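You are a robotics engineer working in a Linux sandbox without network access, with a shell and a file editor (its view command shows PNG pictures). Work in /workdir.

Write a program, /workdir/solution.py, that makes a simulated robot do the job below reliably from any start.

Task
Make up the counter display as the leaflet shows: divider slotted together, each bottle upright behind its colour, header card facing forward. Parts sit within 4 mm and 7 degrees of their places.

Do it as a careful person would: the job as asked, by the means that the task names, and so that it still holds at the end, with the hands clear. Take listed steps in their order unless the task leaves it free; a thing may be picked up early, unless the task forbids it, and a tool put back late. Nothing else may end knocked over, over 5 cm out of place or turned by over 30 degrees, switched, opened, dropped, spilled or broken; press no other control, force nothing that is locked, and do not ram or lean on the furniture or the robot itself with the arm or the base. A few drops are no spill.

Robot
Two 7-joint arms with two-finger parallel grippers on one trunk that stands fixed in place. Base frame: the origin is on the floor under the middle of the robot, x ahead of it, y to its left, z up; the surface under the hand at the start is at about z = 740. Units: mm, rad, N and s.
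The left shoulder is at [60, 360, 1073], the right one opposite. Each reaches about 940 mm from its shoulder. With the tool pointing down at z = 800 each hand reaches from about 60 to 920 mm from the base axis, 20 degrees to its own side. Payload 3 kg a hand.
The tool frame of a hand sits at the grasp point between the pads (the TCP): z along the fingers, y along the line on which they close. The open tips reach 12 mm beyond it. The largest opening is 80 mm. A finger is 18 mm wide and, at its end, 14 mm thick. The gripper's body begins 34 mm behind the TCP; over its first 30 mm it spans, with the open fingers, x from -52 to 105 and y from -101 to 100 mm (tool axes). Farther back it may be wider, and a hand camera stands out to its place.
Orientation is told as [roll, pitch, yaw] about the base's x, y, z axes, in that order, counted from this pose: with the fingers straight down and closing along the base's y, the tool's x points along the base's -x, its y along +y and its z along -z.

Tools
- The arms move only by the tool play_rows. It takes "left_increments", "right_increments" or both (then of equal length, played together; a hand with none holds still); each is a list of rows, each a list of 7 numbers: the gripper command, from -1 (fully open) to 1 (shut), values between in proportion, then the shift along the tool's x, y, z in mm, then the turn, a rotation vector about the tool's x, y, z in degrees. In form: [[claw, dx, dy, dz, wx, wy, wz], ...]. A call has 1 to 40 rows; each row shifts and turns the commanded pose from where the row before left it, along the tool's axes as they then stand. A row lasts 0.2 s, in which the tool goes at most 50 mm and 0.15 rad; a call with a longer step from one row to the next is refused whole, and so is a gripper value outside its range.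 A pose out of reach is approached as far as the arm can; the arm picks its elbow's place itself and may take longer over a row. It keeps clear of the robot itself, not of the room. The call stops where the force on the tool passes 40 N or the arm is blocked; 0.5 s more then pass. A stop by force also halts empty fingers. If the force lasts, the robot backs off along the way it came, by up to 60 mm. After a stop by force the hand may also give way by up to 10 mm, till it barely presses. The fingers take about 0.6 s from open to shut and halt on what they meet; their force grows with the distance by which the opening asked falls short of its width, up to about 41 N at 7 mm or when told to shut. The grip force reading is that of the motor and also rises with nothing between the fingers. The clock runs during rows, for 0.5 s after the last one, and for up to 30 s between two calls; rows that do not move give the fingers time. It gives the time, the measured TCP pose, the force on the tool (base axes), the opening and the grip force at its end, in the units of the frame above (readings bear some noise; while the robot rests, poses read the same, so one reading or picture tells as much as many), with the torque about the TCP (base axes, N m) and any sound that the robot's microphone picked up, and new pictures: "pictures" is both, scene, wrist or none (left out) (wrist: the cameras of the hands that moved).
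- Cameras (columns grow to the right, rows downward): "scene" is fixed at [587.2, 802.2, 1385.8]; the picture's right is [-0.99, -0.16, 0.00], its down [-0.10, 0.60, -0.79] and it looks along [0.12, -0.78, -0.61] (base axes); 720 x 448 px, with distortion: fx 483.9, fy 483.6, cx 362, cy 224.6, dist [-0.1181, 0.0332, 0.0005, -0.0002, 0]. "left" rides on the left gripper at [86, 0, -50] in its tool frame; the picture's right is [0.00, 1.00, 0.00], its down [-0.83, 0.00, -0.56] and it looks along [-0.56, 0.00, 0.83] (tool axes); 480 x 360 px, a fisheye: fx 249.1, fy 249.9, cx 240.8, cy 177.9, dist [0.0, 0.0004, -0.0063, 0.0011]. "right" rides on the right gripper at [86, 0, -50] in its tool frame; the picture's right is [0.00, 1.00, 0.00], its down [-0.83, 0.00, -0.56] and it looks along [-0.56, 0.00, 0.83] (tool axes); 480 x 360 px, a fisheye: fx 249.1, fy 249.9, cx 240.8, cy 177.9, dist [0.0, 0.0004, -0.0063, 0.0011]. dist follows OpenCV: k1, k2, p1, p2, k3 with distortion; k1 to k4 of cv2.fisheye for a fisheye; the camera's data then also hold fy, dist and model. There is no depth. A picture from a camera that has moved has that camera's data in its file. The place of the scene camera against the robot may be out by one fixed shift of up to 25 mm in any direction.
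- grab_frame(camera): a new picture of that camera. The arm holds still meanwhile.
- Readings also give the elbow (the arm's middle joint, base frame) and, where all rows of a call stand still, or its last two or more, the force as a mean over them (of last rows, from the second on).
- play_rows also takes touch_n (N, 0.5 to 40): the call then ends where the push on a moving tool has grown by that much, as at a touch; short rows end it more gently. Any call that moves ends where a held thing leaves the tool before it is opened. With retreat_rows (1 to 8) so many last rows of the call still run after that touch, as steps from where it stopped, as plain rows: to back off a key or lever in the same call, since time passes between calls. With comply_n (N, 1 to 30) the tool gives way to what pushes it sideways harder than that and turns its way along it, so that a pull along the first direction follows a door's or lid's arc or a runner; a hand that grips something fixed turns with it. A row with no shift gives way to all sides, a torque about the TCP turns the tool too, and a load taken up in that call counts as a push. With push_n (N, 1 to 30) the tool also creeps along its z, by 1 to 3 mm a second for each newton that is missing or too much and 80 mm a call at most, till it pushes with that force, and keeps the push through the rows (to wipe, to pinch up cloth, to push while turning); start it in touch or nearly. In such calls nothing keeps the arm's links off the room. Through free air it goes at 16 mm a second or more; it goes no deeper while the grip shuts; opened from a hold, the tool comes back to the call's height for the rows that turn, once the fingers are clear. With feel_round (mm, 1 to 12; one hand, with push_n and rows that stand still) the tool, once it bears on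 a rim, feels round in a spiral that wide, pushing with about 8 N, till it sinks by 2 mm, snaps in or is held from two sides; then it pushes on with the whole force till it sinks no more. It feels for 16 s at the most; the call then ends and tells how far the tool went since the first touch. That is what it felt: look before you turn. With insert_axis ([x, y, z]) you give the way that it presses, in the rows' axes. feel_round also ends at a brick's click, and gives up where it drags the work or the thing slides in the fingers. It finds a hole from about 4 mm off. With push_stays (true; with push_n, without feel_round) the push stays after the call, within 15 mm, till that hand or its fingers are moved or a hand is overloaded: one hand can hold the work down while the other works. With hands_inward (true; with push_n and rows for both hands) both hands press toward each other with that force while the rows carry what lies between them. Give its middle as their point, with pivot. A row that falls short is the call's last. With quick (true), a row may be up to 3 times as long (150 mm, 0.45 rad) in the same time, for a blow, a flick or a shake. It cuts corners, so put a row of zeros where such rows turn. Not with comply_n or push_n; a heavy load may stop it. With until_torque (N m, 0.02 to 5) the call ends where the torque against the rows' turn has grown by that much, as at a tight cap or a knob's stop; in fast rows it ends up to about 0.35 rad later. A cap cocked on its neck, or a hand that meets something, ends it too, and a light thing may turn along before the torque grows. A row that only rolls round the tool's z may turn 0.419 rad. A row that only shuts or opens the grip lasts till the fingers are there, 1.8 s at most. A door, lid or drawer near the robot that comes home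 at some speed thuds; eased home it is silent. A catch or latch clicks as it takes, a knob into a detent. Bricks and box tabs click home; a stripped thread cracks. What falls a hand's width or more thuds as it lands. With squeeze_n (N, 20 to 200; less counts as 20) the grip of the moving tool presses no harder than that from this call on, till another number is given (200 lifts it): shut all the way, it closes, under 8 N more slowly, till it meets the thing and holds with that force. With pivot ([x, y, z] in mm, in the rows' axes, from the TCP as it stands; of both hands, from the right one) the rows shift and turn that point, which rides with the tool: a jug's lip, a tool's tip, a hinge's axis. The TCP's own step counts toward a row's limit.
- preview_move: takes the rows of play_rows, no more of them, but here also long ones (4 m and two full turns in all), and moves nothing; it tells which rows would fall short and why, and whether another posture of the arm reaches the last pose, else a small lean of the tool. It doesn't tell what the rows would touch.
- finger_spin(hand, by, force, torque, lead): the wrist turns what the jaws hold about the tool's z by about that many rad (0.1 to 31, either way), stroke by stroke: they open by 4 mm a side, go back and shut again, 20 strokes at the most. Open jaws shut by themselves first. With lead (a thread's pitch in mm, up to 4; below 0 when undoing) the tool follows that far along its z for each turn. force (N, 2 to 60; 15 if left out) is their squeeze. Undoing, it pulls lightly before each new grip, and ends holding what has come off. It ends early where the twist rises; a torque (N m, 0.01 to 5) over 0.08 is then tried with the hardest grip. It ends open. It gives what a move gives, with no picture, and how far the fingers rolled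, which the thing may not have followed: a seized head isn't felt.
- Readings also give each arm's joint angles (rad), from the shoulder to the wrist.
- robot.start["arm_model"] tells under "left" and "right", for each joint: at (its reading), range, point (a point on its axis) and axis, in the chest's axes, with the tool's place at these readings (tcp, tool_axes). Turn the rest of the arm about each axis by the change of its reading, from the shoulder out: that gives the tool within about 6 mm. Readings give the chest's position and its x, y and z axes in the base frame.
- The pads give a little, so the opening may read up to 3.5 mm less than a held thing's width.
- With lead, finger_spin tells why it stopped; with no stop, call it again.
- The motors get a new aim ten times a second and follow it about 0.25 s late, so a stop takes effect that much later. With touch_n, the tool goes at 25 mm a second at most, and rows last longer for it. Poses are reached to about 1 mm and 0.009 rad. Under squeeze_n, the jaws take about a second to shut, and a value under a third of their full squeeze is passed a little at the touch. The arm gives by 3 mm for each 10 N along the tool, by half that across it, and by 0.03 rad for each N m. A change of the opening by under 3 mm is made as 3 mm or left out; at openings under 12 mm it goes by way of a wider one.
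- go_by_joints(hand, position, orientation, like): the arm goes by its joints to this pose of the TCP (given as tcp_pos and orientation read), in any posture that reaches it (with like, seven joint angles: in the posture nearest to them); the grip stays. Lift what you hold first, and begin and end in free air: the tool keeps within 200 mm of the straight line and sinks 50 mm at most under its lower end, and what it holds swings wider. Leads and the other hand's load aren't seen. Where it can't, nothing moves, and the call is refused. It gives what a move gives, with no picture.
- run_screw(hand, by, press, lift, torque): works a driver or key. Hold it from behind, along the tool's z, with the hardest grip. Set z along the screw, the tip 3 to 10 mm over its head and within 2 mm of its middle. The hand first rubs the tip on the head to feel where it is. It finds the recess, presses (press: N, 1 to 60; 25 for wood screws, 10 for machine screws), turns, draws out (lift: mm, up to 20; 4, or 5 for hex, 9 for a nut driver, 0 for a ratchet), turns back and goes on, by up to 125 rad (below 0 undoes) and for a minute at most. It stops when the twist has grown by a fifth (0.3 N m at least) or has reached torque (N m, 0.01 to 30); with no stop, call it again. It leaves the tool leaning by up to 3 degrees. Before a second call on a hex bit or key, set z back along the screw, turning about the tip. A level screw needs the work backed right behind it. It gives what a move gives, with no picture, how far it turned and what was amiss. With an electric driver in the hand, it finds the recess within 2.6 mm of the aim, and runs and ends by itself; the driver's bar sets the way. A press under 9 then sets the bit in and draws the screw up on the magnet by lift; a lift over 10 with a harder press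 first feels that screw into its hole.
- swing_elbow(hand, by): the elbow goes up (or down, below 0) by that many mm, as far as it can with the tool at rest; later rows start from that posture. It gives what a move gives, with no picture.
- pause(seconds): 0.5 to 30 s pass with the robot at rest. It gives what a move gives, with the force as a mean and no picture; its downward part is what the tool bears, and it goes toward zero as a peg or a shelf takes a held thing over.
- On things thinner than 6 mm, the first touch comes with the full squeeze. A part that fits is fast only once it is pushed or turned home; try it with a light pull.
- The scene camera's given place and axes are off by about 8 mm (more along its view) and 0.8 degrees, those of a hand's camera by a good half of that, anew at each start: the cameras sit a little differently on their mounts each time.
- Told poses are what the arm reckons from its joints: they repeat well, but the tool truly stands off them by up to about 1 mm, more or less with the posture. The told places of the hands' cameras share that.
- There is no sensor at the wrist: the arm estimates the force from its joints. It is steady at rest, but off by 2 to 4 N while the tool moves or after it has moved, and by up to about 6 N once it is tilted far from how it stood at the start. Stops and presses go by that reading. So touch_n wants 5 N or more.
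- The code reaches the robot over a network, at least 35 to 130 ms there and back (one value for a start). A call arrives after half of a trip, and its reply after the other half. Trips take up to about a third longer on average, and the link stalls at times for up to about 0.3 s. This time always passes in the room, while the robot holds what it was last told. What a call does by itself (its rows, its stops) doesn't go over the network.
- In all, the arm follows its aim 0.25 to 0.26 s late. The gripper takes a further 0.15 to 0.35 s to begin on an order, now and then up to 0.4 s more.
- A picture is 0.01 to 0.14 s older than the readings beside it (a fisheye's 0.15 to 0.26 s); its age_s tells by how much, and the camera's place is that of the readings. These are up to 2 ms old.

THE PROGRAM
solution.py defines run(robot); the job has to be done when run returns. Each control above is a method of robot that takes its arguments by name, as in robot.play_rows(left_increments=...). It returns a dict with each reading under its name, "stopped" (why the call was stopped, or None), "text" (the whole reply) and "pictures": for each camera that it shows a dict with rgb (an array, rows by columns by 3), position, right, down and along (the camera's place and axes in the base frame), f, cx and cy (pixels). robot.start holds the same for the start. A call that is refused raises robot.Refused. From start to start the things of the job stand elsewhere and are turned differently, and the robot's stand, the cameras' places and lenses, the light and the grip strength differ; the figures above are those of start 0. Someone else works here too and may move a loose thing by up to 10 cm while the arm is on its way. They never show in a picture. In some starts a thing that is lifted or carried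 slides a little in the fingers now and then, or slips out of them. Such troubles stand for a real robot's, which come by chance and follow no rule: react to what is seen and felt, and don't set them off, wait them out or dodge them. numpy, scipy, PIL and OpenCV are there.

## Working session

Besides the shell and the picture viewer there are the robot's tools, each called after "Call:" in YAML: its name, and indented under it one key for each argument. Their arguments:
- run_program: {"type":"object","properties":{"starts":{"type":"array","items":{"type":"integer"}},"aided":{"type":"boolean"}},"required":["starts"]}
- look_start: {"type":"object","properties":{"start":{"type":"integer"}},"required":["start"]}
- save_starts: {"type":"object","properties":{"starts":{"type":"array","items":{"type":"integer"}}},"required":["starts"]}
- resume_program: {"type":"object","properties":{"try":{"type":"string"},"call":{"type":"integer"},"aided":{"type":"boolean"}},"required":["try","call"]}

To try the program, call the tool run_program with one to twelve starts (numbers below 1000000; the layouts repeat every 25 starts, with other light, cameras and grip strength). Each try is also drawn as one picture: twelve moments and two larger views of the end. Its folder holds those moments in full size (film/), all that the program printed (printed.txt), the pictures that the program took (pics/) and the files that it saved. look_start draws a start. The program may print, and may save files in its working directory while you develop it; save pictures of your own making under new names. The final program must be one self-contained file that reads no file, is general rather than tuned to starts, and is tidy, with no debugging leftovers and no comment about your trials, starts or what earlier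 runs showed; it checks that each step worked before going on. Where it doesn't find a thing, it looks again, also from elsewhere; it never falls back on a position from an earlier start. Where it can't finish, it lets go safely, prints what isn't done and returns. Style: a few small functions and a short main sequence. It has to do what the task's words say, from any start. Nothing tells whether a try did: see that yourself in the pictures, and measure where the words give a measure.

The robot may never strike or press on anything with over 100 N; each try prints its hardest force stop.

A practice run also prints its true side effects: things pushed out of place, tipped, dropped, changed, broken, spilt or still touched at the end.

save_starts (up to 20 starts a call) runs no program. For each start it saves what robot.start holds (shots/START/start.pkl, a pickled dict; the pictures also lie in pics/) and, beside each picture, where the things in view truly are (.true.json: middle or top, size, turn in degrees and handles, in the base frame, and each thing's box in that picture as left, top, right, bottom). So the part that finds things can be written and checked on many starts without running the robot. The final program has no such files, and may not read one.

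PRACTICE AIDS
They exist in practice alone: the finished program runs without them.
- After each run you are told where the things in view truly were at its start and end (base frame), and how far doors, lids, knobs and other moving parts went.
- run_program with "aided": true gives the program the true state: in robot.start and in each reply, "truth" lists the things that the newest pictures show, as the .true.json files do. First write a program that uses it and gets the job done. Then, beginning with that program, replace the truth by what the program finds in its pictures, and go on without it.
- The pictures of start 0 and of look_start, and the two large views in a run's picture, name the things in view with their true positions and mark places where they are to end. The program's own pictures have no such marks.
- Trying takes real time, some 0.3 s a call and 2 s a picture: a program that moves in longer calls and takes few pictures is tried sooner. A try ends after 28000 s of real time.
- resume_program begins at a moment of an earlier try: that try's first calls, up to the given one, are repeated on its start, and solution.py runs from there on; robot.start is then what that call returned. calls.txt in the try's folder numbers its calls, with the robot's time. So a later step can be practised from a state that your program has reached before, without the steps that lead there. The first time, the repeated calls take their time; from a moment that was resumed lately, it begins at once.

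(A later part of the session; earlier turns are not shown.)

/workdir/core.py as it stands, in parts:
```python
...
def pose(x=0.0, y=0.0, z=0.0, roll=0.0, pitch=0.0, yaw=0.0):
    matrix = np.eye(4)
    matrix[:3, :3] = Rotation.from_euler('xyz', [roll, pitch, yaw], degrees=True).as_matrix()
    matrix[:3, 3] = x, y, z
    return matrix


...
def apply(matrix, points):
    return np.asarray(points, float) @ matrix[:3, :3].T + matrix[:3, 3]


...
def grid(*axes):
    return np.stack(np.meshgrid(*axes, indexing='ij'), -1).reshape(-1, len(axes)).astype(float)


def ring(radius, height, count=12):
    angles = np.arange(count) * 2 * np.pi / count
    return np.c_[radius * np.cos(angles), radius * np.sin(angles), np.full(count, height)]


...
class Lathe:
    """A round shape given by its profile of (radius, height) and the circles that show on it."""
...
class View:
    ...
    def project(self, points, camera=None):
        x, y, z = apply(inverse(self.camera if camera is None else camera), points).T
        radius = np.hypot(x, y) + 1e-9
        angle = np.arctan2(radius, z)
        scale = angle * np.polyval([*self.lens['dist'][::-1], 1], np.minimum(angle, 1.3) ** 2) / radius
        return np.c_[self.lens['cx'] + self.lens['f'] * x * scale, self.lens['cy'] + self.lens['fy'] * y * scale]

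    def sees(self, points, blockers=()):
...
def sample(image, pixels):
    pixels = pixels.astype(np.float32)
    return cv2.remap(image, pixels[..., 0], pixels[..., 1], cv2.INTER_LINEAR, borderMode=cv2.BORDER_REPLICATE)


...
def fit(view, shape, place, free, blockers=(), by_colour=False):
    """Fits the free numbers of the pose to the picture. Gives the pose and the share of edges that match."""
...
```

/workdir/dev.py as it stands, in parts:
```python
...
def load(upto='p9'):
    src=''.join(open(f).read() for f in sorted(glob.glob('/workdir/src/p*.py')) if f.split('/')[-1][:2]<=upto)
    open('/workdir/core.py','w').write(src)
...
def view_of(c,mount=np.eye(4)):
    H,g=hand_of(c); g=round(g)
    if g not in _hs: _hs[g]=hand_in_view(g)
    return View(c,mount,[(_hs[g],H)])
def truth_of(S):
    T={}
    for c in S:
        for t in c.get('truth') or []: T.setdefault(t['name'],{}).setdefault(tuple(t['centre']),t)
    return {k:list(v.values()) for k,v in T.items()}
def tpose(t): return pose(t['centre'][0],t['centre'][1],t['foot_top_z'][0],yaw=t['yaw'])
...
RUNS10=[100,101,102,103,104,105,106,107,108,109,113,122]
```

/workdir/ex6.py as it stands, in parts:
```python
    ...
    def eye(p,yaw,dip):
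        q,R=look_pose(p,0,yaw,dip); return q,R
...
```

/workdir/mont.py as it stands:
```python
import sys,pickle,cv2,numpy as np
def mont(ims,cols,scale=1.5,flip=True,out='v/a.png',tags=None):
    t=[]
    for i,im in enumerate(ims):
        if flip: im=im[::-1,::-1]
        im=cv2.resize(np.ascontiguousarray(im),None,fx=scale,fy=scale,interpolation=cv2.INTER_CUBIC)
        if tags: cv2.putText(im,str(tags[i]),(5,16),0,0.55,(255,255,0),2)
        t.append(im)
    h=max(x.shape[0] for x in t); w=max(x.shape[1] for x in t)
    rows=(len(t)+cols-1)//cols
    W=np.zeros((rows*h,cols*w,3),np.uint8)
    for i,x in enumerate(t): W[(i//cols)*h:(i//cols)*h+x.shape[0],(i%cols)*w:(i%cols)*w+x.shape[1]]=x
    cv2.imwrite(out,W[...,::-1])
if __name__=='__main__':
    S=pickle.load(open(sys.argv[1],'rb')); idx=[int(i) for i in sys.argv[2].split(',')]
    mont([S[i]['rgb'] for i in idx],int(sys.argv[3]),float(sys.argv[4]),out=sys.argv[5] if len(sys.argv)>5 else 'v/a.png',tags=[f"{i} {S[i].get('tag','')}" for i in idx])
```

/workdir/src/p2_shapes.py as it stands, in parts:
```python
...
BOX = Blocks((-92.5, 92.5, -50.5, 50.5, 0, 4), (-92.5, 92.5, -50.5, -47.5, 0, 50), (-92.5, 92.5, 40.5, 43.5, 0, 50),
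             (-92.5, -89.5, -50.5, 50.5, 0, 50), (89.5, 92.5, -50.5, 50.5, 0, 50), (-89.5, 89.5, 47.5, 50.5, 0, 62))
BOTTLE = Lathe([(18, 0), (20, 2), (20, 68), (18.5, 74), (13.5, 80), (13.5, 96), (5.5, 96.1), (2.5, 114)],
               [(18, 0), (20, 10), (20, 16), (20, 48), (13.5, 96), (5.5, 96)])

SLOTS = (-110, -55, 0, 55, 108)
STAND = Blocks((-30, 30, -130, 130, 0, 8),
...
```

View /workdir/v/a.png

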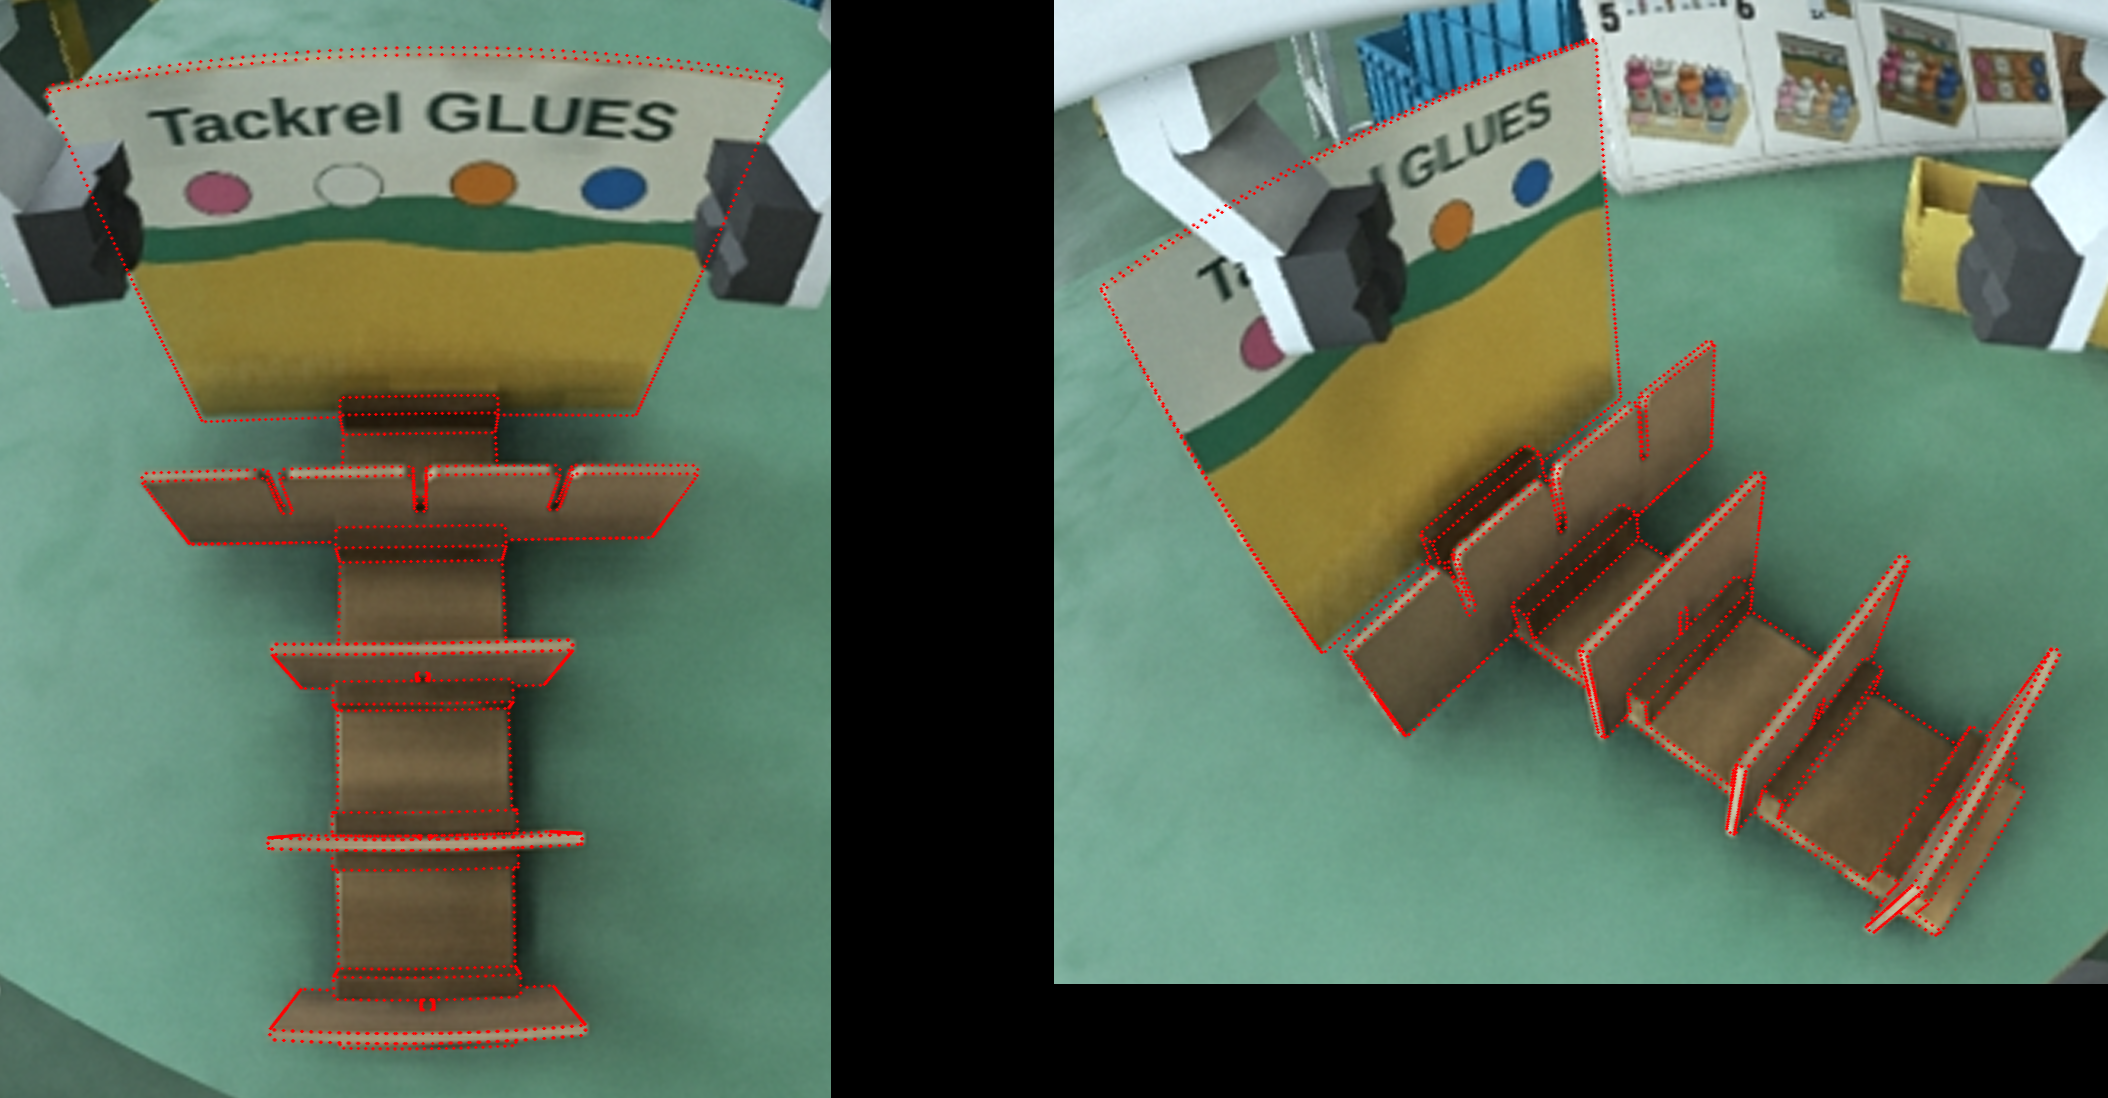

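View /workdir/v/b.png

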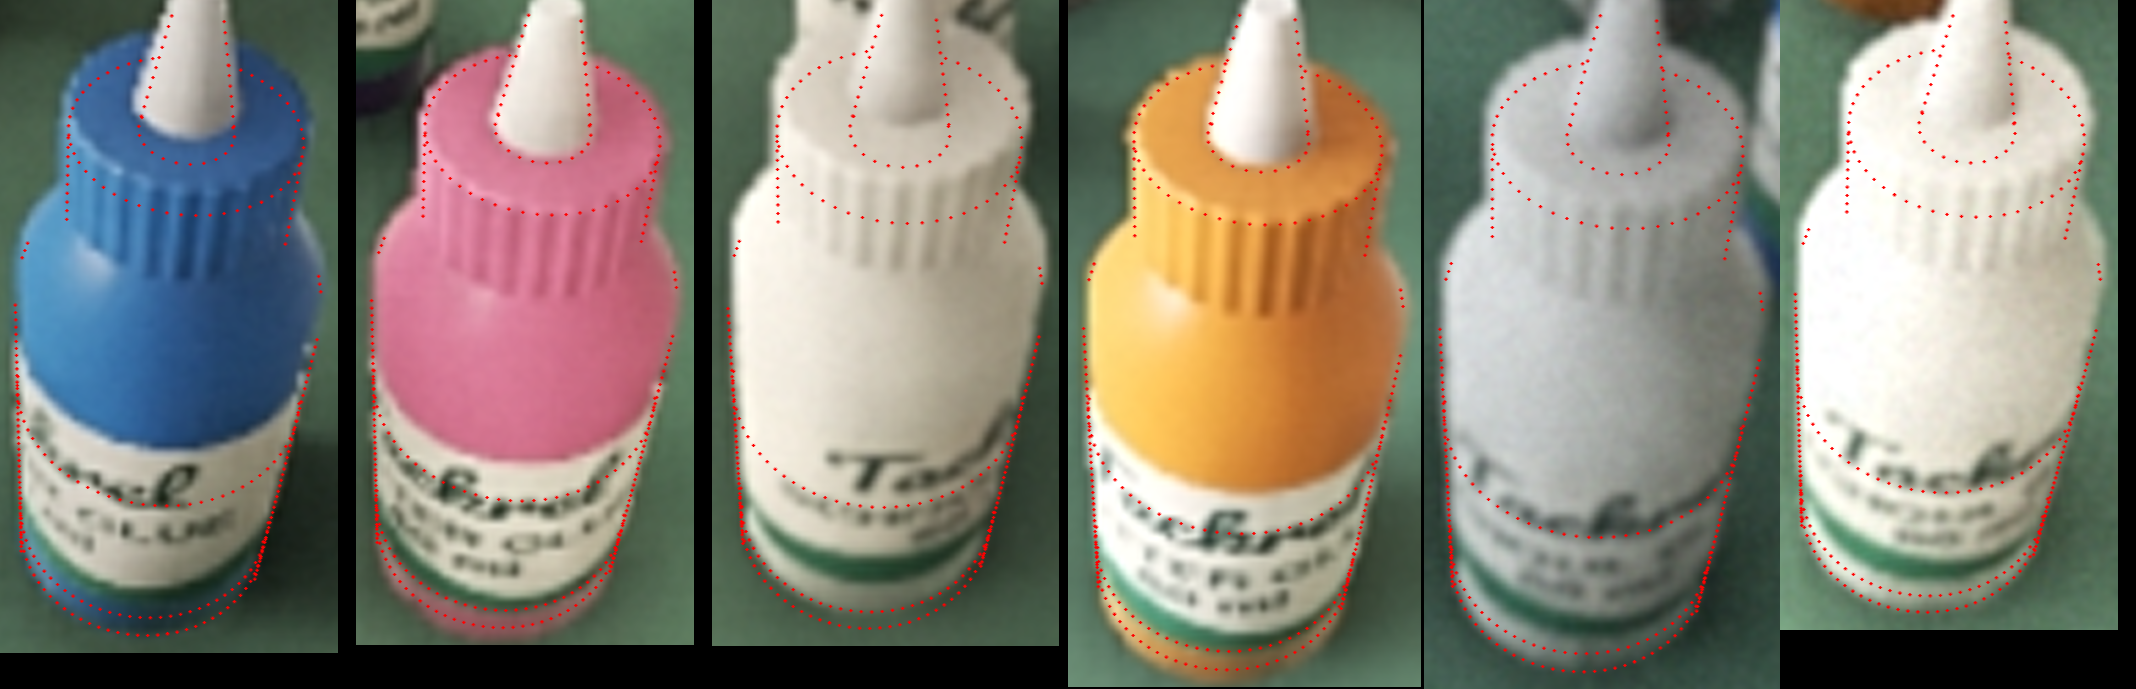

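```bash
cd /workdir; sed -i 's/SLOTS = (-110, -55, 0, 55, 108)/SLOTS = (-110, -55, 0, 55, 110)/' src/p2_shapes.py
cat > t_a.py <<'E'
from dev import *
CAL=pickle.load(open('cal10.pkl','rb'))
CYL=Lathe([(20,4),(20,70)],[])
rs=np.arange(1,23,0.25); zs=np.arange(-2,118,0.25); A=np.zeros((len(zs),len(rs))); B=A.copy(); n=0
for s in RUNS10:
    if s==102: continue
    S=pickle.load(open(f'runs/010_start{s}/shots.pkl','rb')); T=truth_of(S)
    V=[view_of(c,CAL[s,'right']) for c in S[7:12]]
    for k in T:
        if 'bottle' not in k or 'white' in k: continue
        t=T[k][0]; G=pose(*t['centre'][:2],740)
        vs=[v for v in V if v.sees(apply(G,np.r_[ring(22,0),ring(15,114)])).all() and np.linalg.norm(v.camera[:2,3]-G[:2,3])<260]
        if len(vs)<2: continue
        az=np.array([np.arctan2(*(G[:2,3]-v.camera[:2,3])[::-1]) for v in vs])
        if np.abs(np.sin(az[:,None]-az)).max()<0.5: continue
        P=G
        for it in range(6):
            for v in vs:
                a=np.degrees(np.arctan2(*(P[:2,3]-v.camera[:2,3])[::-1])); P,q=fit(v,CYL,pose(*P[:3,3],yaw=a),(Y,))
        for v in vs:
            e=v.camera[:3,3]; d=e[:2]-P[:2,3]; D=np.linalg.norm(d); a=np.arctan2(d[1],d[0])
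            if D<70: continue
            g=np.sqrt((cv2.Sobel(v.smooth,-1,1,0)**2+cv2.Sobel(v.smooth,-1,0,1)**2).sum(2))/(8*np.linalg.norm(v.smooth,axis=2)+300); g=g/(g+0.1)
            Zz,R=np.meshgrid(zs,rs,indexing='ij')
            def acc(phi): return sample(g,v.project(np.c_[(P[0,3]+R*np.cos(a+phi)).ravel(),(P[1,3]+R*np.sin(a+phi)).ravel(),740+Zz.ravel()]).reshape(*R.shape,2))
            A+=np.mean([acc(p) for p in np.linspace(-1.3,1.3,15)],0); ph=np.arccos(R/D); B+=(acc(ph)+acc(-ph))/2; n+=1
print(n)
im=np.hstack([A/A.max(),B/B.max()])[::-1]; im=cv2.applyColorMap((cv2.resize(im,None,fx=4,fy=2.5)*255).astype(np.uint8),cv2.COLORMAP_JET)
for z in range(0,118,5): y=int((117.75-z)*10); cv2.line(im,(0,y),(8,y),(255,255,255)); cv2.putText(im,str(z),(10,y+4),0,0.4,(255,255,255))
for k in(0,1):
  for r in range(2,23,2): x=int((r-1)*16+2+k*len(rs)*4); cv2.line(im,(x,0),(x,8),(255,255,255)); cv2.putText(im,str(r),(x-6,22),0,0.4,(255,255,255))
cv2.imwrite('v/a.png',im)
from scipy.ndimage import maximum_filter
for i,j in zip(*np.nonzero((A==maximum_filter(A,9))&(A>0.45*A.max()))): print('circle',rs[j],zs[i],round(A[i,j]/n,2))
print([(z,rs[B[zs==z][0].argmax()]) for z in (0,1,2,3,4,6,10,20,30,40,50,60,64,68,70,72,74,76,78,80,82,84,88,92,96,100,104,108,112)])
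E
python3 t_a.py | sed 's/np.float64//g'
```

```text
32
circle 2.25 -0.5 0.45
circle 19.75 3.25 0.43
circle 1.0 6.75 0.31
circle 1.0 15.0 0.37
circle 20.5 21.25 0.57
circle 10.25 25.25 0.33
circle 1.0 30.25 0.33
circle 13.0 32.25 0.32
circle 21.75 38.5 0.39
circle 21.25 44.75 0.38
circle 21.25 49.75 0.39
circle 19.75 56.25 0.51
circle 3.0 71.5 0.3
circle 16.25 85.0 0.32
circle 16.25 92.75 0.3
circle 5.75 97.25 0.51
circle 15.25 98.25 0.38
circle 2.5 116.25 0.47
[(0, (14.0)), (1, (14.5)), (2, (14.25)), (3, (15.0)), (4, (15.75)), (6, (16.5)), (10, (18.75)), (20, (20.5)), (30, (20.5)), (40, (20.5)), (50, (20.0)), (60, (20.0)), (64, (20.0)), (68, (20.0)), (70, (20.0)), (72, (19.75)), (74, (19.5)), (76, (19.0)), (78, (17.75)), (80, (16.25)), (82, (15.0)), (84, (15.0)), (88, (14.75)), (92, (14.5)), (96, (14.5)), (100, (5.75)), (104, (5.25)), (108, (4.25)), (112, (3.25))]
```

View /workdir/v/a.png

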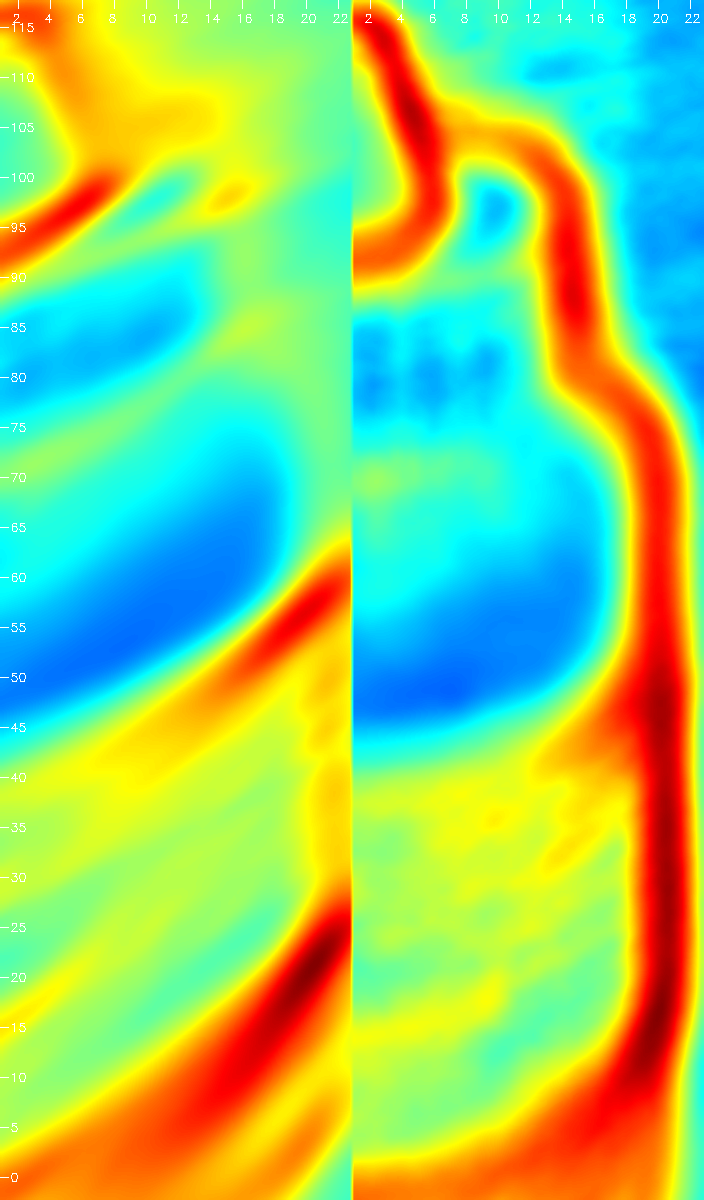

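```bash
cd /workdir; python3 - <<'E'
s=open('src/p2_shapes.py').read()
a=s.index('BOTTLE =');b=s.index('SLOTS =')
s=s[:a]+'''BOTTLE = Lathe([(18, 0), (20, 3), (20, 71), (18.5, 77), (14.4, 81.5), (14.4, 97), (5.8, 97.1), (2.3, 116)],
               [(19.5, 2.5), (20.2, 20.7), (20.2, 56.7), (14.4, 97), (5.8, 97.2), (2.3, 116)])
'''+s[b:]
open('src/p2_shapes.py','w').write(s)
E
cat > t_a.py <<'E'
from dev import *
CAL=pickle.load(open('cal10.pkl','rb'))
D={}
for s in RUNS10:
    S=pickle.load(open(f'runs/010_start{s}/shots.pkl','rb')); T=truth_of(S)
    for c in S[:12]:
        if s==102 and c['cam']=='right': M=np.eye(4)
        else: M=CAL[s,c['cam']]
        v=view_of(c,M); e=v.camera[:3,3]
        ref=np.median(v.rgb[345:358,170:310].reshape(-1,3),0)
        bl=[(BOTTLE,pose(*t['centre'][:2],740)) for k in T if 'bottle' in k for t in T[k][:2]]
        def add(name,pts,b=()):
            pts=np.atleast_2d(pts); pts=pts[v.sees(pts,b)]
            for col in sample(v.smooth,v.project(pts)[None])[0] if len(pts) else (): D.setdefault(name,[]).append((col,ref,s))
        for k in T:
            for t in T[k][:2]:
                P=tpose(t)
                if 'bottle' in k:
                    d=e[:2]-P[:2,3]; D_=np.linalg.norm(d); d/=D_
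                    if 80<D_<450: add(k.split()[0],[[*(P[:2,3]+r*d),740+z] for r,z in((21.5,66),(16,86))],bl)
                if 'box' in k: add('box',apply(P,grid([-50,0,50],[-20,20],[45])),bl)
                if 'long' in k or 'short' in k: add('strip',apply(P,grid([-25,25],[0],[40])),bl)
        B=tpose(T['counter box'][0]); add('table',[B[:3,3]+[-150,y,0] for y in(-30,0,30)],bl+[(BOX,B)])
im=np.zeros((900,1800,3),np.uint8)+40
cols=dict(blue=(255,120,0),white=(255,255,255),pink=(200,120,255),orange=(0,120,255),purple=(200,0,140),box=(0,255,255),strip=(60,90,140),table=(0,200,0))
for k,L in D.items():
    for col,ref,s in L:
        for j,cc in enumerate((col,col/ref*ref.mean())):
            a=(cc[0]-cc[1])/(cc.sum()+20); b=(cc[0]+cc[1]-2*cc[2])/(cc.sum()+20)/2
            cv2.circle(im,(int(450+900*j+a*900),int(450-b*900)),2,cols[k],-1)
for j in(0,1):
    for t in np.arange(-4,5)/10:
        cv2.putText(im,str(t),(int(440+900*j+t*900),890),0,0.5,(255,255,255)); cv2.putText(im,str(t),(900*j+3,int(455-t*900)),0,0.5,(255,255,255))
cv2.imwrite('v/a.png',im)
E
python3 t_a.py
```

```text
(no output)
```

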